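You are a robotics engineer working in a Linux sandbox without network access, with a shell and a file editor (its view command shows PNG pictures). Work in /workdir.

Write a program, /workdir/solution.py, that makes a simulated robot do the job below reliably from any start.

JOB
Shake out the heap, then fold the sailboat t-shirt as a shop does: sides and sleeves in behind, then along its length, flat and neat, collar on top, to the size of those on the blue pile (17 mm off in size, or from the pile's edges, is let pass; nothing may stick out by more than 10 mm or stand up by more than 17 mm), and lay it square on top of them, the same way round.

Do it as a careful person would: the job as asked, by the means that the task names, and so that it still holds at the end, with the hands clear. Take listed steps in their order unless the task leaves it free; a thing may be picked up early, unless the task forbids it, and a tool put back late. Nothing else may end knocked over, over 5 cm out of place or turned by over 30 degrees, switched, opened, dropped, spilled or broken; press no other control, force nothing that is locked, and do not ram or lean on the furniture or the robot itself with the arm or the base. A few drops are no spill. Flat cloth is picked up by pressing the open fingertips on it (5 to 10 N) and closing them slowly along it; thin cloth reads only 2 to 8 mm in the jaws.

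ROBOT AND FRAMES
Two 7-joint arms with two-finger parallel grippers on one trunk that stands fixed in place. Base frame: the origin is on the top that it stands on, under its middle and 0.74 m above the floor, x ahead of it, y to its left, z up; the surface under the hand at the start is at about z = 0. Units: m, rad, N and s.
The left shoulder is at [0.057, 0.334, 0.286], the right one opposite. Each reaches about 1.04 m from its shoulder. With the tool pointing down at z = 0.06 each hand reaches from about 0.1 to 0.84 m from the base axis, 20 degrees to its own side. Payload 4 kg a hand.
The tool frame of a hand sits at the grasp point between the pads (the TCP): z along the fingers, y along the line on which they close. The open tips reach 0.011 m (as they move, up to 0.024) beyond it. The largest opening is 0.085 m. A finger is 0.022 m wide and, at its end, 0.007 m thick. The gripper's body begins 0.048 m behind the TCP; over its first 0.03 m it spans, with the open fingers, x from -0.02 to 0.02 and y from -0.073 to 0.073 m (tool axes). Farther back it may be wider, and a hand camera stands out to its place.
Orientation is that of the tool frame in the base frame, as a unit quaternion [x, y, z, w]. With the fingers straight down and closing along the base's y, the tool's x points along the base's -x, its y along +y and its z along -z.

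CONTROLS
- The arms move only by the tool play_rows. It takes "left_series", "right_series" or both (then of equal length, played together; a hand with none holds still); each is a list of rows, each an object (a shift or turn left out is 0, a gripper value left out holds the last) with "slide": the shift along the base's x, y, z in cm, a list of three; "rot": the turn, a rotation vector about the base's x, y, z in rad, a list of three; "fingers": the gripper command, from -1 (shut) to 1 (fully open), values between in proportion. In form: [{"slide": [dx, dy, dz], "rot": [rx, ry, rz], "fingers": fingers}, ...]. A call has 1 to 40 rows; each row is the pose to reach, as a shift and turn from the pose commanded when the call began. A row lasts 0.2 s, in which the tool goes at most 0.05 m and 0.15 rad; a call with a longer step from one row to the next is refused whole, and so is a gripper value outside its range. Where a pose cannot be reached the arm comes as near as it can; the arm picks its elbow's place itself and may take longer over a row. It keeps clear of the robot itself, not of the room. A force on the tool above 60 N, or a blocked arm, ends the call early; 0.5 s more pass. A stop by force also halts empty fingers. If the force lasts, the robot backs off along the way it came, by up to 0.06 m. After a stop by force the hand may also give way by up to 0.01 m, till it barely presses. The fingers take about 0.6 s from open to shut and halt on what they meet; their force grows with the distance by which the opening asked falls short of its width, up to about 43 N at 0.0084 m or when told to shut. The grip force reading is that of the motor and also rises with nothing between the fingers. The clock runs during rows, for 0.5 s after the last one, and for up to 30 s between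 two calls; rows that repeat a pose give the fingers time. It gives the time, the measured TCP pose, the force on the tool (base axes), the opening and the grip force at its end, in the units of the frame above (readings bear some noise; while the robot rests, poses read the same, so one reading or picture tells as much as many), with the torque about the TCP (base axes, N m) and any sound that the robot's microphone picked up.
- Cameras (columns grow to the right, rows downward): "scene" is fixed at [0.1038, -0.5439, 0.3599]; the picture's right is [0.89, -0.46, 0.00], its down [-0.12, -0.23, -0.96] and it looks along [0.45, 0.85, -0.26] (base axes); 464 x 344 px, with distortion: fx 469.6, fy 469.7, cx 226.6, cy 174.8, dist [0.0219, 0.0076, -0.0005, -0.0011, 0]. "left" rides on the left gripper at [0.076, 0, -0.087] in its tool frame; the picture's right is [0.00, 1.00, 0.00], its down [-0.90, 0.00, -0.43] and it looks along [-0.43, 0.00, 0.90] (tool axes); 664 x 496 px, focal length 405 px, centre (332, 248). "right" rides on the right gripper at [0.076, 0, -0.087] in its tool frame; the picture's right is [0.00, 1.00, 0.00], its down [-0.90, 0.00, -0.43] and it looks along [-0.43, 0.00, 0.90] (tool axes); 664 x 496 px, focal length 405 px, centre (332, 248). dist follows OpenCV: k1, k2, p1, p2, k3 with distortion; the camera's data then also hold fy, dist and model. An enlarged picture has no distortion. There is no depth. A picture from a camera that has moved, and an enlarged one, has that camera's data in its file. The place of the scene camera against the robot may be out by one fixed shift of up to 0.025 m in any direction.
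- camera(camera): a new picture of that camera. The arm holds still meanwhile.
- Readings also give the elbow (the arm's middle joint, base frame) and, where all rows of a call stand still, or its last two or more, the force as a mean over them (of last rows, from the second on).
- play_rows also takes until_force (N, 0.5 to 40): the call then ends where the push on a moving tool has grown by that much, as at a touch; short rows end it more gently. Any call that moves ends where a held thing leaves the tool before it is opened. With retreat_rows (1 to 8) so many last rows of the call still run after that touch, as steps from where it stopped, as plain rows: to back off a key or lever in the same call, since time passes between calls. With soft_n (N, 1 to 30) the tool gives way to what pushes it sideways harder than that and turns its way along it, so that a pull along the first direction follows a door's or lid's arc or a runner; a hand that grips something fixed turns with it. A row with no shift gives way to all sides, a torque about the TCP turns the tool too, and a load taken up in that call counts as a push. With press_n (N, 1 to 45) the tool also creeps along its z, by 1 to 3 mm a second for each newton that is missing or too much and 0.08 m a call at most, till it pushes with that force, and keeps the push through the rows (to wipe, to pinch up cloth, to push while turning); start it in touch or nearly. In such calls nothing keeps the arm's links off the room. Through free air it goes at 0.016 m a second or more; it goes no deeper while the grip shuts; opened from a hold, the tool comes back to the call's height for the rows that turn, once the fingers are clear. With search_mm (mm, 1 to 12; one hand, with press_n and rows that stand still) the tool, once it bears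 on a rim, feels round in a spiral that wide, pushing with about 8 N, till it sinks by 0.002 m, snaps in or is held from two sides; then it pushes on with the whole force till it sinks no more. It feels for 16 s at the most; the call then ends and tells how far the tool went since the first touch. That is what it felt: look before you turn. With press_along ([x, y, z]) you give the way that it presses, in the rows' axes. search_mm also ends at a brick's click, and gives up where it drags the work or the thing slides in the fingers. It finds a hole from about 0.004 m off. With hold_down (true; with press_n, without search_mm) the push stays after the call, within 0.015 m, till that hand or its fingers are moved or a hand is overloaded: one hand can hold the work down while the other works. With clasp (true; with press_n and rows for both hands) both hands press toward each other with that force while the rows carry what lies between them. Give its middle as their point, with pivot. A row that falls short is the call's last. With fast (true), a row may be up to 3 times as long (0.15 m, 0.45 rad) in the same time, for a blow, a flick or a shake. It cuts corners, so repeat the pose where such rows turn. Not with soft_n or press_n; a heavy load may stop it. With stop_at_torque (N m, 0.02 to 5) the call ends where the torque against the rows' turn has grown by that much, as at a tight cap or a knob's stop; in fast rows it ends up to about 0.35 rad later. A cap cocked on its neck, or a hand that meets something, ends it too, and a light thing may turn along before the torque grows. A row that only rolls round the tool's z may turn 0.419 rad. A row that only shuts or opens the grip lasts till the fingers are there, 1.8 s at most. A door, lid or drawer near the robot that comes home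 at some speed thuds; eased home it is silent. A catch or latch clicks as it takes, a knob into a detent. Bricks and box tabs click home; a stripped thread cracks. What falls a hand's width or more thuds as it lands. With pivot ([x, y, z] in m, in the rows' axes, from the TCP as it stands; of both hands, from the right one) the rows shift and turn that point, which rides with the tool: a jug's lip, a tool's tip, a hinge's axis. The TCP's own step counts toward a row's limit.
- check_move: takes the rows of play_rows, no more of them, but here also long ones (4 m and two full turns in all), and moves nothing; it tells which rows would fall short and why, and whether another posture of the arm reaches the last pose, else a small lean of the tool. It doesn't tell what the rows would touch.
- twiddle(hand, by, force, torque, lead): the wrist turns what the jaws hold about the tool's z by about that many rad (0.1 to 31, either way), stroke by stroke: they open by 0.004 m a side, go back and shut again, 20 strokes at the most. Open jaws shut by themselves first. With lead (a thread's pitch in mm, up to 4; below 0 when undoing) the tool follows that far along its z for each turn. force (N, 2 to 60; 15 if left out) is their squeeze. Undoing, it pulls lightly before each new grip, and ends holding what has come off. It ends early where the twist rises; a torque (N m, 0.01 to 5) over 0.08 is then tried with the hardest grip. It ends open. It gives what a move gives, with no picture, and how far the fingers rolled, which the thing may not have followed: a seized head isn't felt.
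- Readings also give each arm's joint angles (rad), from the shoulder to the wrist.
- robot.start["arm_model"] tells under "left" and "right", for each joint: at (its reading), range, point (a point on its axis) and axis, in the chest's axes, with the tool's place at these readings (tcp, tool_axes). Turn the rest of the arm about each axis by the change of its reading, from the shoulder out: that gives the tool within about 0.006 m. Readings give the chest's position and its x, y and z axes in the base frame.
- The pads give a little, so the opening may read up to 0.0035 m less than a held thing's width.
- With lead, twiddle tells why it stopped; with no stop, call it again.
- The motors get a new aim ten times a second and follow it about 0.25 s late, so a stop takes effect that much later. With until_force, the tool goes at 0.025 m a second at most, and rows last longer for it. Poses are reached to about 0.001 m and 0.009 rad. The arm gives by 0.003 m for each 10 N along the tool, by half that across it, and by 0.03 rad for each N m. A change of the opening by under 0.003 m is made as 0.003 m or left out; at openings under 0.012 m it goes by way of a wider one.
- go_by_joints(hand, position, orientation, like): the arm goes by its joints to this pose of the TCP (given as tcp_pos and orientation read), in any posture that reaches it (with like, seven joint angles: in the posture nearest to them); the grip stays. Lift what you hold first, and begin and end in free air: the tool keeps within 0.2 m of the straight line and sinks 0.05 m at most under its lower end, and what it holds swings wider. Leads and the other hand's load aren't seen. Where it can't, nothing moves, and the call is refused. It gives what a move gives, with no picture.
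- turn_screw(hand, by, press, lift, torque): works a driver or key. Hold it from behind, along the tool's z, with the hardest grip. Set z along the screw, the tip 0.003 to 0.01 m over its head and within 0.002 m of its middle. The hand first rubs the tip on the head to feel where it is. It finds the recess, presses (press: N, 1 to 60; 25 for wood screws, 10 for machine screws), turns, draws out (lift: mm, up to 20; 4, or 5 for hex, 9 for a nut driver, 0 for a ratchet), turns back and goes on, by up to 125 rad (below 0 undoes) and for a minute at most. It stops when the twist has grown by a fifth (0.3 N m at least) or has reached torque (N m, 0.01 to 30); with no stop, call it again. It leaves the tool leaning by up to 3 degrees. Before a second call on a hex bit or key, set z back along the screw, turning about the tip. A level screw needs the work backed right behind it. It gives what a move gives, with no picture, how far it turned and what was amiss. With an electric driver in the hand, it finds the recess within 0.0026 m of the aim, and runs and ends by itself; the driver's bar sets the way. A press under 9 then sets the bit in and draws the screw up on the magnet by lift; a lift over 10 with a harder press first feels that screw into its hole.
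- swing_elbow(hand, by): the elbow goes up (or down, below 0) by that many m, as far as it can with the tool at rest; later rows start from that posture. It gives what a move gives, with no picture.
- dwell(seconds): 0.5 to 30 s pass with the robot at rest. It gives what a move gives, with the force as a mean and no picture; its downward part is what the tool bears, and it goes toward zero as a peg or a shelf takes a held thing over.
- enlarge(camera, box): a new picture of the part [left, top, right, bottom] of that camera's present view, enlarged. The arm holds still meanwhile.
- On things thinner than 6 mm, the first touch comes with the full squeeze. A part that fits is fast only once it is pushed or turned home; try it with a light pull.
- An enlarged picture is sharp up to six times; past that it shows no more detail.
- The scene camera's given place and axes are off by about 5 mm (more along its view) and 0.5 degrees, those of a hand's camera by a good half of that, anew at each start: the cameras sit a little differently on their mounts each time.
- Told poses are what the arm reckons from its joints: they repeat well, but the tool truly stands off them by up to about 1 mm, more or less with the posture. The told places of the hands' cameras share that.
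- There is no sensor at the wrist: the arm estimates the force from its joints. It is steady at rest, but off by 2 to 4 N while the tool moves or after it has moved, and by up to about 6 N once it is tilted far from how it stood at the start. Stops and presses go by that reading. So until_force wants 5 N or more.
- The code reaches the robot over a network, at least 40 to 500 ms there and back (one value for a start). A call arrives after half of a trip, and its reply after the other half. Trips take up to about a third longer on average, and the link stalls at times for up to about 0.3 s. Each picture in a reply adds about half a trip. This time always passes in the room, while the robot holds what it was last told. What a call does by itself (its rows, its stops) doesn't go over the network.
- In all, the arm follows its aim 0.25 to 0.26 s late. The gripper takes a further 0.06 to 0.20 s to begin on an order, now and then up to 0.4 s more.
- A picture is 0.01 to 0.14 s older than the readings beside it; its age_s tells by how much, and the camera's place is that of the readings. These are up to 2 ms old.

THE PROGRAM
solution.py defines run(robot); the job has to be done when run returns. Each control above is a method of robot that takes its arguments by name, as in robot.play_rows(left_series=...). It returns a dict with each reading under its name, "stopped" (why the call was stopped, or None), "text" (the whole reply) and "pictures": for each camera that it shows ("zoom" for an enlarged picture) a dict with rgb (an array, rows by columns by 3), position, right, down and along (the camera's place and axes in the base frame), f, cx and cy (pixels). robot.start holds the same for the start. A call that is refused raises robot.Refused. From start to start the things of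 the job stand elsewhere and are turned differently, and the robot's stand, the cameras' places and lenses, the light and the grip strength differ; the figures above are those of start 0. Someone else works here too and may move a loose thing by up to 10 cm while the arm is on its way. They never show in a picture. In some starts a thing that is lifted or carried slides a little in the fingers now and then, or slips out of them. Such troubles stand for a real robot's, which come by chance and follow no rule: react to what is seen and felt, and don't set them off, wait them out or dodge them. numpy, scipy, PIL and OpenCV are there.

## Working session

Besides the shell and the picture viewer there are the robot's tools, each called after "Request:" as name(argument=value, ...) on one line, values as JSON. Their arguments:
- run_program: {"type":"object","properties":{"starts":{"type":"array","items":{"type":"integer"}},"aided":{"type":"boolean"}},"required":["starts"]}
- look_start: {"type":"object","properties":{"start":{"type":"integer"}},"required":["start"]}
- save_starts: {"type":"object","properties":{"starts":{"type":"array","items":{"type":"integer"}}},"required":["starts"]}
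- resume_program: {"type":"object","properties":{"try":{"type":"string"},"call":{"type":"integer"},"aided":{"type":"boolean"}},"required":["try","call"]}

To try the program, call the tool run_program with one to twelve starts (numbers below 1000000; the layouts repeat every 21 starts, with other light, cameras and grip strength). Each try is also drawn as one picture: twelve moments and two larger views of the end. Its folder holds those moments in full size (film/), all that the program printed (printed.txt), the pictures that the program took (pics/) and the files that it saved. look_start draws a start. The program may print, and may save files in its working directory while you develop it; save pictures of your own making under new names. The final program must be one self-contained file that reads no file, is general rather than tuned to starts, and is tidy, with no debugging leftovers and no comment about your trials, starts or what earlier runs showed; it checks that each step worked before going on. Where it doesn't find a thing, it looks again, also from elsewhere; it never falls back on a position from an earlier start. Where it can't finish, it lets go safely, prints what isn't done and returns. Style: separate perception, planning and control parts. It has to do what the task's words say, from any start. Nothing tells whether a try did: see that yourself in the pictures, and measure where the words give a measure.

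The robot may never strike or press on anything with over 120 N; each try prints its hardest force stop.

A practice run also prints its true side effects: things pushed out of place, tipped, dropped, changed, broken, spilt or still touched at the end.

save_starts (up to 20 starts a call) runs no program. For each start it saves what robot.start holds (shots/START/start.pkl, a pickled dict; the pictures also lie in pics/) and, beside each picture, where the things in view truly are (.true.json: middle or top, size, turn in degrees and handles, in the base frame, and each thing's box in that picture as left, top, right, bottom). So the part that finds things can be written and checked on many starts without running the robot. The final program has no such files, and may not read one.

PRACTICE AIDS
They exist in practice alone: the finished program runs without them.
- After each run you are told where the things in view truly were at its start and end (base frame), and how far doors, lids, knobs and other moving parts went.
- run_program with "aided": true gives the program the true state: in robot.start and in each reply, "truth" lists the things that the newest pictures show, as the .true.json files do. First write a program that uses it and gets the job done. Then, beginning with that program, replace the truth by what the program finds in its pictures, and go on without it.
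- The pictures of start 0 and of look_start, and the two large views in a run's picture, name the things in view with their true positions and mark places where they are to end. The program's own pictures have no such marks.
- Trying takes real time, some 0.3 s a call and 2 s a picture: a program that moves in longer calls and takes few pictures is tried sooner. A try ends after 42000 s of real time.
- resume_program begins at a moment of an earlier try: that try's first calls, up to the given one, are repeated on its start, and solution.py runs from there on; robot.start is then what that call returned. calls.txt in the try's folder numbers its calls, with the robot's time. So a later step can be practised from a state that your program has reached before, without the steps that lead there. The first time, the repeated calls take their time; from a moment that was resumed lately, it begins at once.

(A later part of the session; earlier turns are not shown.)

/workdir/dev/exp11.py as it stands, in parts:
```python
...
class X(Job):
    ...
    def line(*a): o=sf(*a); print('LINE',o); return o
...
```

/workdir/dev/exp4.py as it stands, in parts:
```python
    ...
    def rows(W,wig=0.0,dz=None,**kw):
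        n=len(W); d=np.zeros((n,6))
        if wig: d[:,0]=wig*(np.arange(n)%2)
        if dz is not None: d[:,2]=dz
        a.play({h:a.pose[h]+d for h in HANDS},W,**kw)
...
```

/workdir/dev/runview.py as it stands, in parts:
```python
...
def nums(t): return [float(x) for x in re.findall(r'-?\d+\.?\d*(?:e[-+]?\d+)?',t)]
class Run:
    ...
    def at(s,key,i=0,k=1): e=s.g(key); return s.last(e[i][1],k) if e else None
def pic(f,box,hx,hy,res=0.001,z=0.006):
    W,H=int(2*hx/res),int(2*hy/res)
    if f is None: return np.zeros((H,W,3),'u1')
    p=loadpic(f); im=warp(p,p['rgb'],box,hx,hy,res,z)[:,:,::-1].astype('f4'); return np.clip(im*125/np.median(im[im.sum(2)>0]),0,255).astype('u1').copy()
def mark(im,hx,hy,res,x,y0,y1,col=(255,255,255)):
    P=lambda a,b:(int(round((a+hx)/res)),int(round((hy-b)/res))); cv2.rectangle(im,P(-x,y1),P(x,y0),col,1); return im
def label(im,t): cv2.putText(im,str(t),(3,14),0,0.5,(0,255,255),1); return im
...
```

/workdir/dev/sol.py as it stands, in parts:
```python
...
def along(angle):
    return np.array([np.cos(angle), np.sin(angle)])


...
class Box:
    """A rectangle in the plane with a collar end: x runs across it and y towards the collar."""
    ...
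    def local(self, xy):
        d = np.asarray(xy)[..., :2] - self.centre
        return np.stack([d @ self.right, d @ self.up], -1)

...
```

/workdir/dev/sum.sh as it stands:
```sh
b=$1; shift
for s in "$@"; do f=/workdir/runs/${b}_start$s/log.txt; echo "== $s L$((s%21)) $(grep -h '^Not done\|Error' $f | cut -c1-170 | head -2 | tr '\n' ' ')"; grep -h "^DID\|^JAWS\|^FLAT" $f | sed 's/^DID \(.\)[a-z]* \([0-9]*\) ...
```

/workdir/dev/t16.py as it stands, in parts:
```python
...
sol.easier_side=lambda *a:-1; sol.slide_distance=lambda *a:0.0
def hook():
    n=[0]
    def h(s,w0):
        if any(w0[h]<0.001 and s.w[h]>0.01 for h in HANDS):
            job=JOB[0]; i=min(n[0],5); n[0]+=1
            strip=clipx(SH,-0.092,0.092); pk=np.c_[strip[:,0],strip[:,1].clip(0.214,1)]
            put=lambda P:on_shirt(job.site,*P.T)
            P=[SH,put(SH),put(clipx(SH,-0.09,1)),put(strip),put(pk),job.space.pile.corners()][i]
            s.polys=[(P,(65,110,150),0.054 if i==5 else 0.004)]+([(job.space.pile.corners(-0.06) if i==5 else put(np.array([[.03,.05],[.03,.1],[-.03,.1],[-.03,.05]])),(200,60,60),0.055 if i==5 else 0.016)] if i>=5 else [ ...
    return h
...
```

```bash
cd /workdir/dev; grep -q "easier_side" t16.py || sed -i 's/^def hook():/sol.easier_side=lambda *a:-1; sol.slide_distance=lambda *a:0.0\ndef hook():/' t16.py; (./py t16.py exp12 427 & ./py t16.py exp12 431; wait) 2>&1 | cut -c1-700; grep -v "^#" /tmp/mock431.txt | tail -20 | cut -c1-330
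```

```text
427 t 249 worst 0.005 cpu 102.4 ROOM 0 [0. 0.] heap 265 68 SITE [ 0.39 -0.11] 6.1086523819801535 db 2.2 0.0 0.0 0.0 1.0 7 0 mock 0
431 t 255 worst -0.024 cpu 133.2 ROOM 0 [0. 0.] heap 280 77 SITE [ 0.37 -0.11] 1.5707963267948966 db 10.5 0.0 5.0 1.8 1.0 0 0 mock 14
  MOCK tight -0.019 6 {'left': (array([0.37, 0.37, 0.15]), np.float64(0.007)), 'right': (array([0.23, 0.34, 0.15]), np.float64(0.002))}
  MOCK tight -0.024 7 {'left': (array([0.37, 0.38, 0.15]), np.float64(0.01)), 'right': (array([0.23, 0.36, 0.15]), np.float64(-0.024))}
  MOCK tight -0.018 8 {'left': (array([0.37, 0.38, 0.12]), np.float64(0.017)), 'right': (array([0.23, 0.36, 0.12]), np.float64(-0.018))}
PLAN 163 0 {'left': (array([ 0.371,  0.381,  0.051, -0.077, -0.143,  0.091]), array([ 0.368,  0.364,  0.06 , -0.079, -0.048,  0.397]), np.float64(0.52)), 'right': (array([ 0.229,  0.363,  0.051,  3.464, -0.07 ,  0.061]), array([ 0.237,  0.348,  0.06 ,  3.463, -0.048, -0.203]), np.float64(0.2))}
  MOCK tight -0.013 0 {'left': (array([0.37, 0.38, 0.09]), np.float64(0.026)), 'right': (array([0.23, 0.36, 0.09]), np.float64(-0.013))}
  MOCK tight -0.012 1 {'left': (array([0.37, 0.38, 0.07]), np.float64(0.016)), 'right': (array([0.23, 0.36, 0.07]), np.float64(-0.011))}
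  MOCK tight -0.012 0 {'left': (array([0.37, 0.38, 0.07]), np.float64(0.016)), 'right': (array([0.23, 0.36, 0.07]), np.float64(-0.011))}
  MOCK tight -0.012 1 {'left': (array([0.37, 0.38, 0.07]), np.float64(0.016)), 'right': (array([0.23, 0.36, 0.07]), np.float64(-0.011))}
  MOCK tight -0.012 2 {'left': (array([0.37, 0.38, 0.07]), np.float64(0.016)), 'right': (array([0.23, 0.36, 0.07]), np.float64(-0.011))}
  MOCK tight -0.012 3 {'left': (array([0.37, 0.38, 0.07]), np.float64(0.016)), 'right': (array([0.23, 0.36, 0.07]), np.float64(-0.011))}
  MOCK tight -0.012 4 {'left': (array([0.37, 0.38, 0.07]), np.float64(0.016)), 'right': (array([0.23, 0.36, 0.07]), np.float64(-0.011))}
  MOCK tight -0.011 5 {'left': (array([0.37, 0.38, 0.07]), np.float64(0.015)), 'right': (array([0.23, 0.36, 0.07]), np.float64(-0.008))}
  MOCK tight -0.01 0 {'left': (array([0.37, 0.36, 0.07]), np.float64(0.01)), 'right': (array([0.24, 0.34, 0.07]), np.float64(0.012))}
  MOCK tight -0.01 1 {'left': (array([0.37, 0.36, 0.07]), np.float64(0.01)), 'right': (array([0.24, 0.34, 0.07]), np.float64(0.012))}
JAWS 5.0/10 5.0/10
HELD 5.0/10 5.0/10
DID True 172 13:15:08
STACK 182 [-0.002 -0.001 -0.    -0.003] 0.039 0.0 []
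ENOUGH
done 13:15:09
```

Request:
run_program(starts=[427,431,432,438,437,444,428,433,453,459,442,447])

```text
start 427: the program ran to its end; ended at 384 s after 226 calls; force stops 0; side effects: none; picture: runs/023_start427/film.png
truly, at the start (base frame, m): sailboat t-shirt middle [0.598, -0.029, 0.032], its own corners (two of the hem, then the upper outer ends) [[0.677, -0.038, 0.001], [0.605, -0.033, 0.001], [0.566, 0.077, 0.001], [0.64, -0.114, 0.001]], the middle of its top edge [0.52, 0.008, 0.005], 21% lying open; folded t-shirt middle [0.345, 0.228, 0.031], turned 158.0 degrees; folded t-shirt middle [0.35, 0.219, 0.01], turned 155.0 degrees
truly, at the end (base frame, m): sailboat t-shirt middle [0.326, 0.254, 0.058], its own corners (two of the hem, then the upper outer ends) [[0.342, 0.113, 0.063], [0.302, 0.155, 0.056], [0.311, 0.246, 0.072], [0.362, 0.36, 0.001]], the middle of its top edge [0.337, 0.22, 0.079], 28% lying open; folded t-shirt middle [0.346, 0.228, 0.031], turned 158.0 degrees; folded t-shirt middle [0.35, 0.219, 0.01], turned 155.0 degrees

start 431: the program ran to its end; ended at 423 s after 274 calls; force stops 0; side effects: none; picture: runs/023_start431/film.png
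truly, at the start (base frame, m): sailboat t-shirt middle [0.464, -0.034, 0.032], its own corners (two of the hem, then the upper outer ends) [[0.544, -0.034, 0.001], [0.471, -0.038, 0.001], [0.421, 0.067, 0.001], [0.515, -0.114, 0.001]], the middle of its top edge [0.382, -0.007, 0.005], 21% lying open; folded t-shirt middle [0.314, 0.26, 0.031], turned -173.0 degrees; folded t-shirt middle [0.324, 0.249, 0.01], turned -175.0 degrees
truly, at the end (base frame, m): sailboat t-shirt middle [0.305, 0.267, 0.057], its own corners (two of the hem, then the upper outer ends) [[0.36, 0.166, 0.051], [0.274, 0.209, 0.054], [0.312, 0.275, 0.049], [0.345, 0.288, 0.062]], the middle of its top edge [0.318, 0.175, 0.061], 25% lying open; folded t-shirt middle [0.311, 0.236, 0.031], turned -178.0 degrees; folded t-shirt middle [0.316, 0.227, 0.01], turned 179.0 degrees

start 432: the program ran to its end; ended at 417 s after 265 calls; force stops 0; side effects: none; picture: runs/023_start432/film.png
truly, at the start (base frame, m): sailboat t-shirt middle [0.646, -0.05, 0.032], its own corners (two of the hem, then the upper outer ends) [[0.725, -0.05, 0.001], [0.652, -0.054, 0.001], [0.601, 0.051, 0.001], [0.696, -0.13, 0.001]], the middle of its top edge [0.563, -0.023, 0.005], 21% lying open; folded t-shirt middle [0.521, 0.256, 0.031], turned -174.0 degrees; folded t-shirt middle [0.529, 0.244, 0.01], turned -177.0 degrees
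truly, at the end (base frame, m): sailboat t-shirt middle [0.519, 0.271, 0.055], its own corners (two of the hem, then the upper outer ends) [[0.556, 0.166, 0.05], [0.518, 0.17, 0.048], [0.486, 0.288, 0.057], [0.557, 0.262, 0.051]], the middle of its top edge [0.527, 0.189, 0.054], 25% lying open; folded t-shirt middle [0.521, 0.256, 0.031], turned -174.0 degrees; folded t-shirt middle [0.529, 0.244, 0.01], turned -177.0 degrees

start 438: the program ran to its end; ended at 385 s after 234 calls; force stops 0; side effects: none; picture: runs/023_start438/film.png
truly, at the start (base frame, m): sailboat t-shirt middle [0.62, -0.055, 0.032], its own corners (two of the hem, then the upper outer ends) [[0.699, -0.048, 0.001], [0.627, -0.059, 0.001], [0.567, 0.041, 0.001], [0.678, -0.13, 0.001]], the middle of its top edge [0.536, -0.036, 0.005], 21% lying open; folded t-shirt middle [0.437, 0.267, 0.031], turned 176.0 degrees; folded t-shirt middle [0.436, 0.257, 0.01], turned 173.0 degrees
truly, at the end (base frame, m): sailboat t-shirt middle [0.42, 0.287, 0.058], its own corners (two of the hem, then the upper outer ends) [[0.461, 0.2, 0.051], [0.424, 0.182, 0.055], [0.409, 0.261, 0.062], [0.415, 0.351, 0.05]], the middle of its top edge [0.334, 0.283, 0.018], 25% lying open; folded t-shirt middle [0.451, 0.249, 0.031], turned 174.0 degrees; folded t-shirt middle [0.448, 0.24, 0.01], turned 171.0 degrees

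start 437: the program ran to its end; ended at 477 s after 322 calls; force stops 0; side effects: none; picture: runs/023_start437/film.png
truly, at the start (base frame, m): sailboat t-shirt middle [0.275, -0.418, 0.032], its own corners (two of the hem, then the upper outer ends) [[0.276, -0.497, 0.001], [0.271, -0.424, 0.001], [0.375, -0.372, 0.001], [0.196, -0.47, 0.001]], the middle of its top edge [0.301, -0.335, 0.005], 21% lying open; folded t-shirt middle [0.571, -0.204, 0.031], turned 97.0 degrees; folded t-shirt middle [0.56, -0.213, 0.01], turned 94.0 degrees
truly, at the end (base frame, m): sailboat t-shirt middle [0.584, -0.202, 0.056], its own corners (two of the hem, then the upper outer ends) [[0.492, -0.248, 0.055], [0.518, -0.2, 0.051], [0.534, -0.173, 0.051], [0.587, -0.183, 0.058]], the middle of its top edge [0.495, -0.209, 0.049], 25% lying open; folded t-shirt middle [0.572, -0.204, 0.031], turned 97.0 degrees; folded t-shirt middle [0.56, -0.213, 0.01], turned 94.0 degrees

start 444: the program ran to its end; ended at 333 s after 173 calls; force stops 0; side effects: none; picture: runs/023_start444/film.png
truly, at the start (base frame, m): sailboat t-shirt middle [0.602, -0.077, 0.032], its own corners (two of the hem, then the upper outer ends) [[0.681, -0.073, 0.001], [0.609, -0.081, 0.001], [0.552, 0.021, 0.001], [0.657, -0.154, 0.001]], the middle of its top edge [0.518, -0.055, 0.005], 21% lying open; folded t-shirt middle [0.394, 0.252, 0.031], turned -166.0 degrees; folded t-shirt middle [0.406, 0.242, 0.01], turned -169.0 degrees
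truly, at the end (base frame, m): sailboat t-shirt middle [0.438, 0.02, 0.021], its own corners (two of the hem, then the upper outer ends) [[0.474, 0.069, 0.011], [0.416, 0.065, 0.01], [0.39, 0.008, 0.01], [0.489, 0.002, 0.01]], the middle of its top edge [0.429, 0.111, 0.002], 18% lying open; folded t-shirt middle [0.394, 0.252, 0.031], turned -166.0 degrees; folded t-shirt middle [0.406, 0.242, 0.01], turned -169.0 degrees

start 428: the program ran to its end; ended at 449 s after 287 calls; force stops 0; side effects: none; picture: runs/023_start428/film.png
truly, at the start (base frame, m): sailboat t-shirt middle [0.635, -0.042, 0.032], its own corners (two of the hem, then the upper outer ends) [[0.71, -0.067, 0.001], [0.64, -0.047, 0.001], [0.626, 0.069, 0.001], [0.657, -0.133, 0.001]], the middle of its top edge [0.566, 0.011, 0.005], 21% lying open; folded t-shirt middle [0.487, 0.206, 0.031], turned -179.0 degrees; folded t-shirt middle [0.491, 0.196, 0.01], turned 178.0 degrees
truly, at the end (base frame, m): sailboat t-shirt middle [0.48, 0.22, 0.057], its own corners (two of the hem, then the upper outer ends) [[0.502, 0.12, 0.07], [0.464, 0.144, 0.061], [0.437, 0.23, 0.056], [0.495, 0.229, 0.047]], the middle of its top edge [0.477, 0.146, 0.071], 24% lying open; folded t-shirt middle [0.487, 0.207, 0.031], turned -179.0 degrees; folded t-shirt middle [0.491, 0.196, 0.01], turned 178.0 degrees

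start 433: the program ran to its end; ended at 432 s after 249 calls; force stops 0; side effects: none; picture: runs/023_start433/film.png
truly, at the start (base frame, m): sailboat t-shirt middle [0.507, -0.057, 0.032], its own corners (two of the hem, then the upper outer ends) [[0.586, -0.067, 0.001], [0.513, -0.061, 0.001], [0.478, 0.05, 0.001], [0.546, -0.143, 0.001]], the middle of its top edge [0.429, -0.018, 0.005], 21% lying open; folded t-shirt middle [0.292, 0.247, 0.031], turned -165.0 degrees; folded t-shirt middle [0.304, 0.237, 0.01], turned -168.0 degrees
truly, at the end (base frame, m): sailboat t-shirt middle [0.301, 0.261, 0.049], its own corners (two of the hem, then the upper outer ends) [[0.348, 0.12, 0.033], [0.265, 0.097, 0.02], [0.272, 0.263, 0.051], [0.387, 0.374, 0.035]], the middle of its top edge [0.359, 0.223, 0.053], 33% lying open; folded t-shirt middle [0.32, 0.26, 0.031], turned -161.0 degrees; folded t-shirt middle [0.329, 0.251, 0.01], turned -163.0 degrees

start 453: the program ran to its end; ended at 432 s after 241 calls; force stops 0; side effects: none; picture: runs/023_start453/film.png
truly, at the start (base frame, m): sailboat t-shirt middle [0.646, -0.05, 0.032], its own corners (two of the hem, then the upper outer ends) [[0.725, -0.05, 0.001], [0.652, -0.054, 0.001], [0.601, 0.051, 0.001], [0.696, -0.13, 0.001]], the middle of its top edge [0.563, -0.023, 0.005], 21% lying open; folded t-shirt middle [0.521, 0.256, 0.031], turned -174.0 degrees; folded t-shirt middle [0.529, 0.244, 0.01], turned -177.0 degrees
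truly, at the end (base frame, m): sailboat t-shirt middle [0.515, 0.277, 0.054], its own corners (two of the hem, then the upper outer ends) [[0.54, 0.189, 0.06], [0.5, 0.191, 0.054], [0.48, 0.269, 0.055], [0.553, 0.268, 0.056]], the middle of its top edge [0.527, 0.179, 0.047], 25% lying open; folded t-shirt middle [0.521, 0.257, 0.031], turned -174.0 degrees; folded t-shirt middle [0.529, 0.244, 0.01], turned -177.0 degrees

start 459: the program ran to its end; ended at 429 s after 270 calls; force stops 0; side effects: none; picture: runs/023_start459/film.png
truly, at the start (base frame, m): sailboat t-shirt middle [0.62, -0.055, 0.032], its own corners (two of the hem, then the upper outer ends) [[0.699, -0.048, 0.001], [0.627, -0.059, 0.001], [0.567, 0.041, 0.001], [0.678, -0.13, 0.001]], the middle of its top edge [0.536, -0.036, 0.005], 21% lying open; folded t-shirt middle [0.437, 0.267, 0.031], turned 176.0 degrees; folded t-shirt middle [0.436, 0.257, 0.01], turned 173.0 degrees
truly, at the end (base frame, m): sailboat t-shirt middle [0.446, 0.285, 0.054], its own corners (two of the hem, then the upper outer ends) [[0.466, 0.169, 0.065], [0.419, 0.173, 0.057], [0.402, 0.291, 0.051], [0.499, 0.289, 0.056]], the middle of its top edge [0.438, 0.201, 0.058], 26% lying open; folded t-shirt middle [0.437, 0.267, 0.031], turned 176.0 degrees

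start 442: the program ran to its end; ended at 523 s after 320 calls; force stops 0; side effects: none; picture: runs/023_start442/film.png
truly, at the start (base frame, m): sailboat t-shirt middle [0.372, -0.062, 0.032], its own corners (two of the hem, then the upper outer ends) [[0.451, -0.067, 0.001], [0.378, -0.066, 0.001], [0.335, 0.042, 0.001], [0.417, -0.145, 0.001]], the middle of its top edge [0.292, -0.029, 0.005], 21% lying open; folded t-shirt middle [0.321, 0.262, 0.031], turned -176.0 degrees; folded t-shirt middle [0.328, 0.25, 0.01], turned -179.0 degrees
truly, at the end (base frame, m): sailboat t-shirt middle [0.31, 0.286, 0.06], its own corners (two of the hem, then the upper outer ends) [[0.323, 0.286, 0.061], [0.257, 0.207, 0.052], [0.288, 0.306, 0.073], [0.324, 0.285, 0.066]], the middle of its top edge [0.344, 0.186, 0.043], 25% lying open; folded t-shirt middle [0.322, 0.263, 0.031], turned -177.0 degrees; folded t-shirt middle [0.328, 0.25, 0.01], turned -179.0 degrees

start 447: the program ran to its end; ended at 455 s after 246 calls; force stops 0; side effects: none; picture: runs/023_start447/film.png
truly, at the start (base frame, m): sailboat t-shirt middle [0.361, -0.025, 0.032], its own corners (two of the hem, then the upper outer ends) [[0.441, -0.026, 0.001], [0.368, -0.029, 0.001], [0.319, 0.077, 0.001], [0.411, -0.106, 0.001]], the middle of its top edge [0.279, 0.003, 0.005], 20% lying open; folded t-shirt middle [0.257, 0.268, 0.031], turned 177.0 degrees; folded t-shirt middle [0.257, 0.258, 0.01], turned 174.0 degrees
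truly, at the end (base frame, m): sailboat t-shirt middle [0.242, 0.25, 0.053], its own corners (two of the hem, then the upper outer ends) [[0.272, 0.126, 0.03], [0.194, 0.118, 0.019], [0.215, 0.307, 0.055], [0.299, 0.243, 0.054]], the middle of its top edge [0.239, 0.186, 0.048], 29% lying open; folded t-shirt middle [0.257, 0.268, 0.031], turned 177.0 degrees; folded t-shirt middle [0.257, 0.258, 0.01], turned 174.0 degrees
```

```bash
cd /workdir; bash dev/sum.sh 023 427 431 432 438 437 444 428 433 453 459 442 447 | cut -c1-420; cd dev; cat > v16.py <<'E'
import sys
from runview import *
b=sys.argv[1]; rows=[[],[],[],[]]
def frame(r):
    body=r.body
    for s in r.g('SLID')[:1]: w=nums(s[2]); body=Box(body.at(w[1],w[2]),body.angle+w[3],0,0)
    v=nums(r.g('STRIP')[0][2]); return Box(body.at(v[0],v[1]),body.angle+v[2],v[3],v[4])
def planned(r,after,im,box,hx,hy,res,end=False,half=0.027):
    pl=[x for x in r.g('PLAN') if x[1]>=after]
    if not pl: return ''
    v=[nums(t) for t in re.findall(r'array\(\[([^\]]*)\]',pl[0][2])]
    for p,c in zip(v[1::2] if end else v[::2],((0,0,255),(0,255,0))):
        q=box.local(np.array(p[:2])); P=lambda a:(int((a[0]+hx)/res),int((hy-a[1])/res))
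        d=box.local(box.centre+along(p[3]+np.pi/2))*(0.003 if end else half); cv2.line(im,P(q-d),P(q+d),c,1); cv2.circle(im,P(q+d),3,c,1); cv2.circle(im,P(q-d),3,c,1)
    return ([x for x in r.g('JAWS') if x[1]>=after]+[(0,0,'')])[0][2][5:]
res=0.0008 if len(sys.argv)<=6 else 0.00105; hx,hy=0.125,0.145
for s in sys.argv[2:]:
    r=Run(f'{b}_start{s}'); st=frame(r); e=r.g('STRIP')[0]; n=r.g('PACKET')[0][1]
    box=Box(st.at(0,0.1),st.angle,0,0); im=pic(r.at('STRIP')[0],box,hx,hy,res,0.008); t=planned(r,e[1],im,box,hx,hy,res,True); rows[0].append(label(im,f'{s} {t}'))
    im=pic(r.at('PACKET')[0],box,hx,hy,res,0.012); t=planned(r,n,im,box,hx,hy,res); rows[1].append(label(im,t))
    for row,k in ((2,0),(3,-1)):
        if r.g('STACK'):
            p=nums([x for x in r.g('PILE') if x[1]<r.g('STACK')[0][1]][-1][2]); pile=Box(p[1:3],p[3],0,0)
            im=mark(pic(r.at('STACK',k,2)[0],pile,hx,hy,res,0.059),hx,hy,res,0.0945,-0.1145,0.1145)
            if k==0: planned(r,n,im,pile,hx,hy,res,True)
            rows[row].append(im)
        else: rows[row].append(rows[1][-1]*0)
cv2.imwrite('/workdir/view/a.png',np.vstack([np.hstack(x) for x in rows]))
E
./py v16.py 023 427 431 432 438 437 444
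```

```text
== 427 L7 Not done: the shirt is on the pile, but the print is not on top and it is not the size of the pile and it is not square on the pile 
 4.7 8.0 T48 |  4.0 5.1 T70 | flat=T  2.5 3.6 T86 |  2.9 2.9 T103 |  4.4 4.0 T121 |  6.8 4.0 T153 |  6.8 4.7 T215 | 
PACKET [-0.006  0.117] -0.034 0.178 0.228 STACK 162 [ 0.02  -0.02  -0.022  0.053] 0.073 0.026 ['the print is not on top',  STACK 178 [ 0.018 -0.016 -0.019  0.048] 0.072 0.016 ['the print is not on top',  STACK 194 [ 0.017 -0.015 -0.019  0.047] 0.073 0.015 ['the print is not on top',  STACK 225 [ 0.01  -0.003  0.003  0.041] 0.066 0.028 ['the print is not on top',  
== 431 L11 
 4.4 7.2 T66 |  3.2 4.0 T85 | flat=T  2.9 2.5 T101 |  4.0 2.5 T117 |  3.2 3.2 T143 |  6.5 6.8 T177 |  0.0 7.6 F259 | 
PACKET [-0.001  0.111] 0.023 0.181 0.229 STACK 189 [ 0.014 -0.008 -0.009  0.007] 0.076 0.012 [] STACK 205 [ 0.013 -0.008 -0.011  0.007] 0.075 0.01 [] STACK 221 [ 0.013 -0.008 -0.009  0.006] 0.075 0.009 [] STACK 273 [ 0.009 -0.007  0.001 -0.021] 0.071 0.013 
== 432 L12 
 4.8 7.5 T53 |  2.4 4.5 T72 | flat=T  3.9 2.4 T88 |  3.9 2.4 T106 |  6.3 5.7 T124 |  5.7 6.0 T154 |  6.3 8.7 T182 |  7.2 7.2 T210 |  7.2 6.3 T254 | 
PACKET [0.004 0.116] 0.039 0.188 0.229 STACK 164 [-0.002 -0.009 -0.029  0.01 ] 0.067 0.012 STACK 192 [-0.003 -0.009 -0.018  0.002] 0.068 0.01 STACK 220 [-0.003 -0.005 -0.015 -0.002] 0.067 0.011 [] STACK 236 [-0.002 -0.004 -0.014 -0.001] 0.066 0.007 [] STACK 264 [-0.002 -0.004 -0.017 -0.003] 0.068 0.009 
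== 438 L18 Not done: the shirt is on the pile, but the print is not on top and it is not square on the pile and a part of it stands up 
 4.1 8.4 T50 |  2.0 3.2 T70 | flat=T  3.2 2.9 T87 |  2.9 2.3 T107 |  6.4 3.5 T131 |  2.9 6.7 T164 |  3.2 0.0 F223 | 
PACKET [-0.006  0.127] 0.065 0.187 0.235 STACK 172 [ 0.023 -0.012 -0.035  0.022] 0.066 0.043 ['the print is not on top',  STACK 189 [ 0.019 -0.012 -0.035  0.02 ] 0.069 0.03 ['the print is not on top', ' STACK 209 [ 0.021 -0.011 -0.033  0.02 ] 0.065 0.033 ['the print is not on top',  STACK 233 [ 0.014  0.002 -0.019 -0.001] 0.065 0.03 ['the print is not on top', ' 
== 437 L17 Not done: the shirt is on the pile, but it is not the size of the pile and it is not square on the pile 
 4.3 5.6 T59 |  3.2 4.8 T78 | flat=T  2.8 2.0 T100 |  3.6 2.4 T120 |  3.2 4.1 T144 |  6.0 4.8 T188 |  6.0 8.0 T229 |  4.8 7.6 T307 | 
PACKET [0.001 0.123] 0.048 0.193 0.233 STACK 204 [ 0.001 -0.007 -0.034 -0.   ] 0.072 0.012 STACK 250 [ 0.002 -0.006 -0.022 -0.011] 0.074 0.017 STACK 281 [ 0.002 -0.007 -0.022 -0.011] 0.074 0.009 STACK 321 [-0.002 -0.003 -0.022 -0.008] 0.074 0.014 
== 444 L3 Not done: the shirt is not folded to the size of the pile. 
 6.5 6.0 T53 |  2.4 3.2 T73 | flat=T  2.9 4.3 T90 |  1.9 2.4 T106 |  5.3 3.6 F134 |  7.2 7.6 T154 | 
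PACKET [-0.005  0.177] 0.095 0.189 0.159 
== 428 L8 Not done: the shirt is on the pile, but it is not the size of the pile and it is not square on the pile 
 5.2 5.2 T48 |  3.2 3.2 T68 | flat=T  2.3 1.7 T84 |  2.9 2.9 T101 |  4.1 3.5 T119 |  7.5 5.5 T153 |  6.4 6.4 T181 |  6.4 6.1 T211 |  6.7 6.4 T276 | 
PACKET [0.001 0.122] 0.044 0.181 0.226 STACK 161 [-0.01  -0.007 -0.018  0.001] 0.073 0.014 STACK 191 [ 0.002 -0.008 -0.022 -0.   ] 0.073 0.014 STACK 221 [-0.    -0.008 -0.021 -0.004] 0.073 0.018 STACK 237 [-0.    -0.007 -0.02  -0.004] 0.072 0.013 STACK 256 [-0.004 -0.01  -0.021 -0.003] 0.072 0.011 STACK 286 [ 0.004 -0.008 -0.018 -0.008] 0.074 0.017 
== 433 L13 Not done: the shirt is on the pile, but the print is not on top and it is not the size of the pile and it is not square on the pile 
 5.3 5.3 T67 |  5.9 3.6 T92 | flat=T  2.5 1.7 T111 |  2.8 2.5 T130 |  3.1 3.9 T149 |  5.9 3.6 T182 |  5.9 4.8 T240 | 
PACKET [0.001 0.124] -0.046 0.192 0.235 STACK 190 [ 0.03   0.001  0.041 -0.036] 0.067 0.019 ['the print is not on top',  STACK 207 [ 0.03   0.002  0.041 -0.036] 0.065 0.015 ['the print is not on top',  STACK 223 [ 0.03   0.002  0.041 -0.037] 0.064 0.01 ['the print is not on top', ' STACK 248 [ 0.025  0.009  0.025 -0.007] 0.06 0.012 ['the print is not on top', ' 
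== 453 L12 Not done: the shirt is on the pile, but it is not the size of the pile and it is not square on the pile 
 5.2 6.7 T50 |  2.9 4.1 T69 | flat=T  4.1 2.3 T85 |  3.2 2.3 T101 |  3.5 3.5 T121 |  6.1 6.7 T154 |  8.4 7.2 T184 |  6.7 7.5 T214 | 
PACKET [-0.003  0.117] -0.004 0.183 0.237 STACK 164 [-0.003 -0.012 -0.025  0.001] 0.067 0.017 STACK 194 [ 0.001 -0.007 -0.021  0.002] 0.066 0.018 STACK 224 [-0.001 -0.008 -0.027  0.003] 0.066 0.011 STACK 240 [-0.001 -0.007 -0.025  0.003] 0.066 0.007 
== 459 L18 
 4.8 7.0 T52 |  5.2 3.7 T72 | flat=T  4.1 2.2 T90 |  3.3 3.7 T107 |  4.1 3.7 T146 |  4.1 8.1 T184 |  7.0 7.0 T213 |  6.3 7.0 T259 | 
PACKET [0.002 0.117] 0.004 0.184 0.224 STACK 194 [ 0.008 -0.015 -0.008 -0.005] 0.067 0.012 [] STACK 223 [-0.01   0.    -0.012 -0.001] 0.068 0.009 [] STACK 239 [-0.01  -0.    -0.012 -0.001] 0.068 0.007 [] STACK 269 [-0.012  0.002 -0.012 -0.001] 0.069 0.01 [] 
== 442 L1 Not done: the shirt is on the pile, but it is not square on the pile 
 7.2 4.0 T58 |  5.3 2.9 T84 | flat=T  2.9 1.9 T110 | T125 |  2.4 4.0 T145 |  2.9 3.6 T192 |  3.2 4.8 T223 |  7.6 6.5 T249 |  7.2 7.9 T277 | 
PACKET [0.003 0.122] 0.052 0.184 0.230 STACK 231 [ 0.025 -0.015 -0.026 -0.005] 0.081 0.019 STACK 257 [ 0.004 -0.001 -0.02  -0.001] 0.075 0.019 STACK 287 [ 0.005  0.003 -0.015  0.008] 0.079 0.024 ['a part of it stands up'] STACK 303 [ 0.004  0.002 -0.016  0.008] 0.078 0.018 ['a part of it stands up'] STACK 319 [ 0.004  0.003 -0.019  0.008] 0.077 0.014 
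== 447 L6 Not done: the shirt is on the pile, but it is not square on the pile 
 4.9 7.3 T53 |  2.8 2.8 T94 | flat=T  3.5 1.8 T115 |  2.4 2.8 T139 |  2.4 3.5 T160 |  3.2 4.9 T196 | 
PACKET [-0.     0.127] 0.072 0.186 0.241 STACK 206 [ 0.016 -0.012  0.041 -0.044] 0.078 0.023 ['the print is not on top',  STACK 225 [ 0.019  0.007  0.035 -0.041] 0.079 0.013 STACK 245 [ 0.016 -0.013  0.041 -0.044] 0.079 0.012 
```

View /workdir/view/a.png

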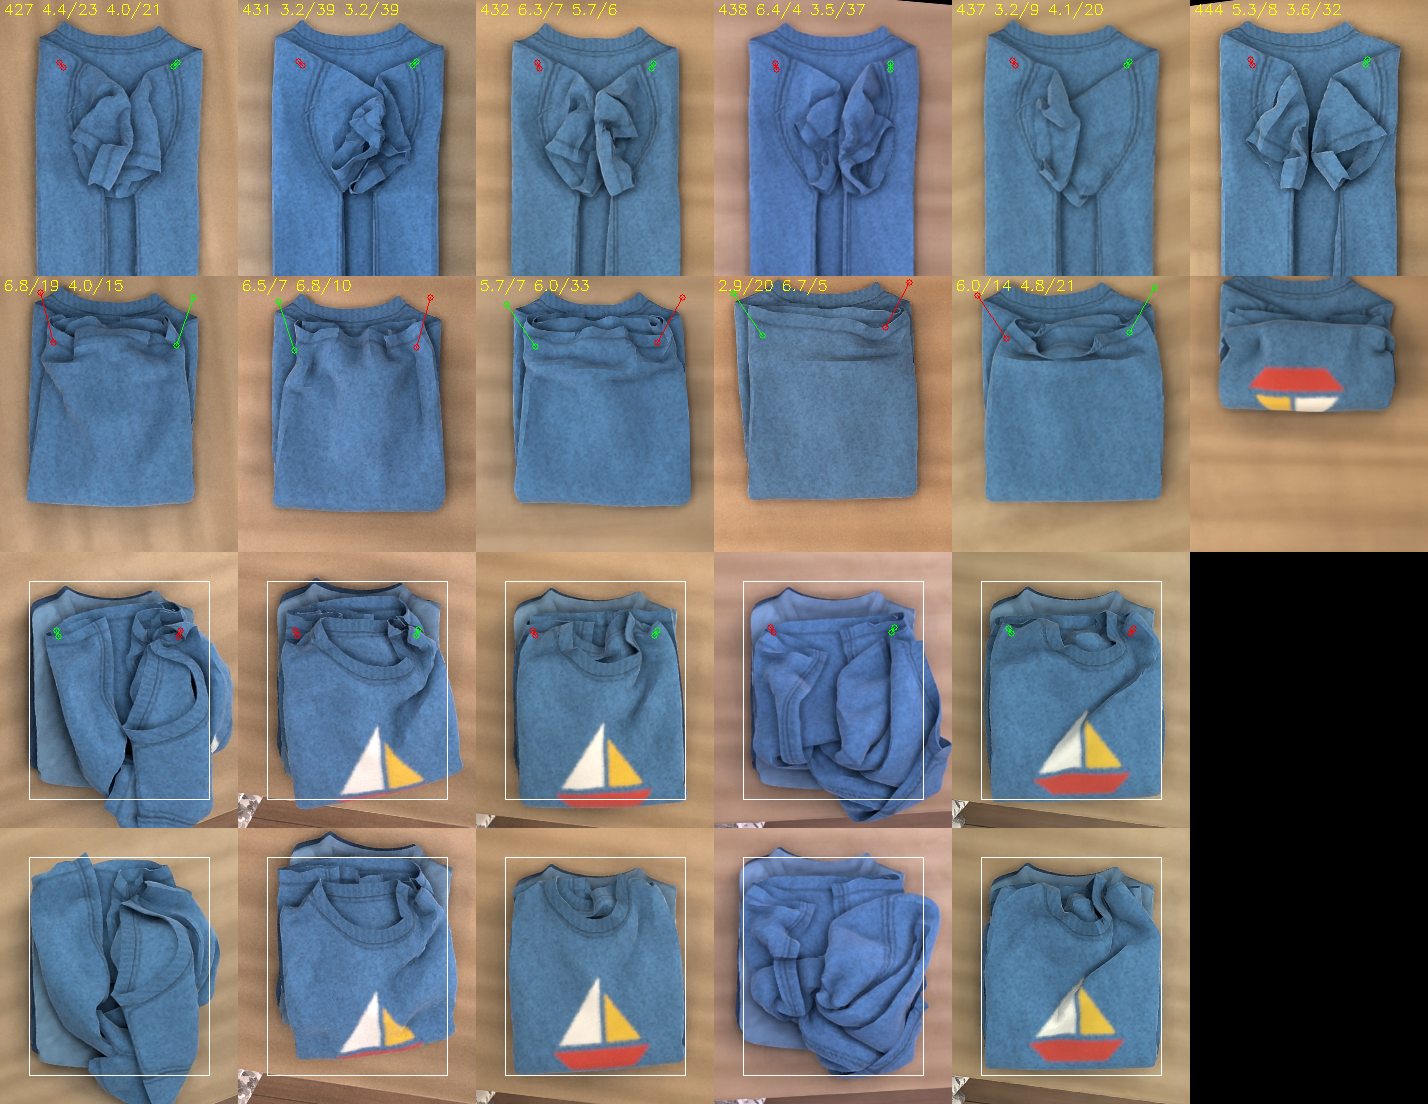

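```bash
cd /workdir/dev; ./py v16.py 023 428 433 453 459 442 447; grep -n "DID False" -B12 ../runs/023_start444/log.txt | grep -v check_move | cut -c1-100,330-700 | tail -9; grep "left the tool" ../runs/023_start444/log.txt | sed 's/.*!!//' | cut -c1-300
```

```text
160-JAWS 5.3/8 3.6/32
162-#127 play_rows n=11 {} real=279 t=263.3 l:[0.373, -0.085, 0.152] w=0.0048 g=7.1 F=[-0.2, -0.2, 1
163-#128 swing_elbow n=0 {'hand': 'right', 'by': 0.03923420254903685} real=69 t=264.9 r:[0.496, -0.0
164-#129 play_rows n=7 {} real=156 t=269.9 l:[0.372, -0.015, 0.1] w=0.0048 g=7.1 F=[0.2, -1.4, 0.9] e arm can: row 4 (row 4: the arm would meet the other arm; short by 0.01 m and 0.035 rad)
165-Backing off: a move fell short.
166-#130 play_rows n=2 {} real=49 t=271.5 l:[0.372, -0.015, 0.1] w=0.0408 g=0.2 F=[0.2, -1.3, 1.0] q
168-#132 swing_elbow n=0 {'hand': 'left', 'by': 0.05903227478170535} real=17 t=273.5 l:[0.372, -0.01
169-#133 swing_elbow n=0 {'hand': 'right', 'by': 0.022981054790491822} real=4 t=274.6 r:[0.5, -0.003
171:DID False 134 14:58:32
```

View /workdir/view/a.png

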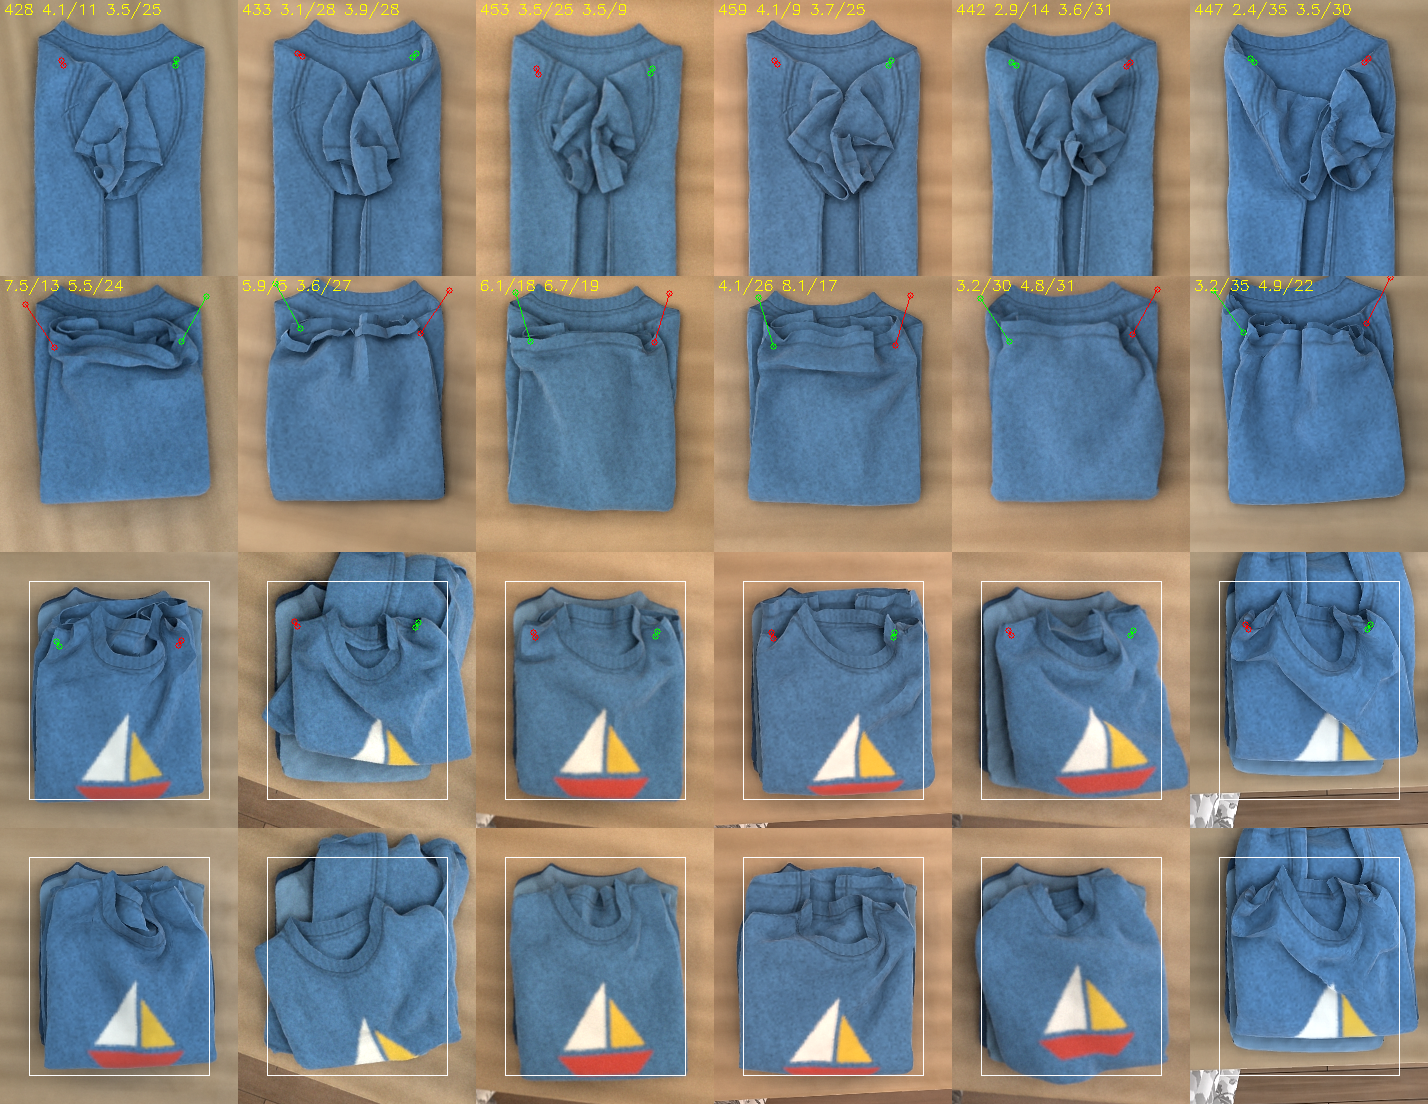

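```bash
cd /workdir; sed -n '150,165p' runs/023_start444/log.txt | cut -c1-640; grep -c "meet the other arm" runs/023_start*/log.txt | tr '\n' ' ' | sed 's/runs.023_start//g; s/.log.txt//g'; echo; for s in 427 431 432 438 437 444 428 433 453 459 442 447; do awk '/^STRIP/{f=1} f&&/^PLAN/{print "'$s'",$3; exit}' runs/023_start$s/log.txt; done | tr '\n' ';'; for s in 427 431 437 442; do grep -h "^V \|^DID" runs/023_start$s/log.txt | awk '{printf "%s ",$NF}'; echo; done
```

```text
#117 check_move n=10 {} real=2 t=None
#118 play_rows n=10 {} real=11 t=251.1 l:[0.359, -0.341, 0.074] w=0.0480 g=0.0 F=[0.0, 0.6, 0.1] q=[1.2, 1.2, -0.3, 0.5, 0.6, 1.3, 2.1] e=[0.21, -0.04, 0.42] r:[0.503, -0.346, 0.073] w=0.0480 g=0.0 F=[-0.9, 0.2, 0.6] q=[0.1, 0.7, 0.3, 1.8, -0.4, 0.8, 0.8] e=[0.32, -0.31, 0.62]
#119 check_move n=14 {} real=3 t=None
PLAN 119 0.0 {'left': (array([ 0.366, -0.342,  0.004, -3.502, -0.281, -0.001]), array([ 0.38 ,  0.051,  0.018, -2.802, -0.42 , -0.024]), np.float64(0.42)), 'right': (array([ 0.503, -0.343,  0.004,  0.339,  0.033, -0.094]), array([ 0.5  ,  0.05 ,  0.018, -0.361,  0.004,  0.4  ]), np.float64(0.4))}
#120 camera n=0 {'camera': 'left'} real=3 t=None
#121 camera n=0 {'camera': 'right'} real=4 t=None
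#122 check_move n=2 {} real=2 t=None
#123 play_rows n=2 {} real=34 t=253.9 l:[0.36, -0.343, 0.029] w=0.0480 g=0.0 F=[0.4, 0.2, 0.8] q=[1.2, 1.3, -0.3, 0.5, 0.6, 1.3, 2.1] e=[0.21, -0.05, 0.4] r:[0.504, -0.345, 0.028] w=0.0480 g=0.3 F=[0.2, 1.0, 2.1] q=[0.1, 0.7, 0.2, 1.8, -0.4, 0.7, 0.8] e=[0.34, -0.32, 0.6]
#124 play_rows n=9 {'press_n': 8.5, 'press_along': [0, 0, -1]} real=218 t=256.9 l:[0.366, -0.331, 0.028] w=0.0168 g=1.8 F=[-0.5, -2.7, 9.7] q=[1.2, 1.3, -0.3, 0.6, 0.6, 1.2, 2.1] e=[0.22, -0.04, 0.42] r:[0.501, -0.331, 0.026] w=0.0175 g=1.6 F=[-0.1, -0.3, 10.4] q=[0.1, 0.7, 0.2, 1.8, -0.4, 0.7, 0.8] e=[0.34, -0.31, 0.6]
#125 play_rows n=2 {} real=137 t=258.6 l:[0.369, -0.322, 0.029] w=0.0053 g=7.9 F=[-0.8, -2.6, 8.6] q=[1.2, 1.2, -0.3, 0.7, 0.6, 1.2, 2.0] e=[0.22, -0.03, 0.43] r:[0.498, -0.323, 0.027] w=0.0036 g=31.9 F=[-0.4, 0.4, 10.1] q=[0.1, 0.7, 0.2, 1.9, -0.4, 0.6, 0.8] e=[0.34, -0.31, 0.6]
JAWS 5.3/8 3.6/32
#126 check_move n=18 {} real=24 t=None !! left hand would fall short: row 13 (row 13: the arm would meet the other arm; short by 0.01 m and 0.035 rad; another posture of the arm reaches the last pose)
#127 play_rows n=11 {} real=279 t=263.3 l:[0.373, -0.085, 0.152] w=0.0048 g=7.1 F=[-0.2, -0.2, 1.9] q=[0.9, 0.5, -0.1, 1.9, 0.1, 0.5, 2.1] e=[0.19, 0.19, 0.66] r:[0.496, -0.087, 0.157] w=0.0032 g=31.6 F=[1.8, 0.1, -0.2] q=[1.0, 0.8, 0.6, 1.4, -0.2, 1.3, -0.5] e=[0.23, -0.09, 0.58]
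#128 swing_elbow n=0 {'hand': 'right', 'by': 0.03923420254903685} real=69 t=264.9 r:[0.496, -0.087, 0.157] w=0.0032 g=32.4 F=[0.0, 1.5, -2.4] q=[0.8, 0.7, 0.3, 1.4, 0.0, 1.2, -0.6] e=[0.25, -0.13, 0.6] !! right hand out of reach, approached as far as the arm can: row 1
#129 play_rows n=7 {} real=156 t=269.9 l:[0.372, -0.015, 0.1] w=0.0048 g=7.1 F=[0.2, -1.4, 0.9] q=[1.6, 0.7, 0.9, 2.1, -1.0, 0.5, 2.9] e=[0.07, 0.07, 0.62] r:[0.5, -0.003, 0.093] w=0.0032 g=31.8 F=[2.1, 0.2, -0.6] q=[0.9, 1.0, 0.3, 1.1, 0.1, 1.4, -1.0] e=[0.28, -0.06, 0.52] !! left hand out of reach, approached as far as the arm can: row 4 (row 4: the arm would meet the other arm; short by 0.01 m and 0.035 rad)
Backing off: a move fell short.
427:0 428:0 431:6 432:0 433:0 437:0 438:2 442:0 444:4 447:5 453:0 459:4 
427 1.0;431 6.0;432 0.0;438 2.0;437 1.0;444 0.0;428 0.0;433 6.0;453 0.0;459 1.0;442 6.0;447 6.0;13:16:29 13:57:06 14:14:37 14:22:21 14:30:17 14:38:47 14:59:06 15:23:12 
13:16:02 14:02:05 14:19:29 14:27:03 14:35:28 14:51:03 15:05:43 15:20:57 
13:16:34 14:16:51 14:28:38 14:35:27 14:44:28 14:56:00 15:17:16 15:31:27 15:44:00 
13:16:00 14:00:54 14:22:30 14:30:43 14:35:05 14:43:34 14:57:43 15:13:45 15:27:44 15:39:42 
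```

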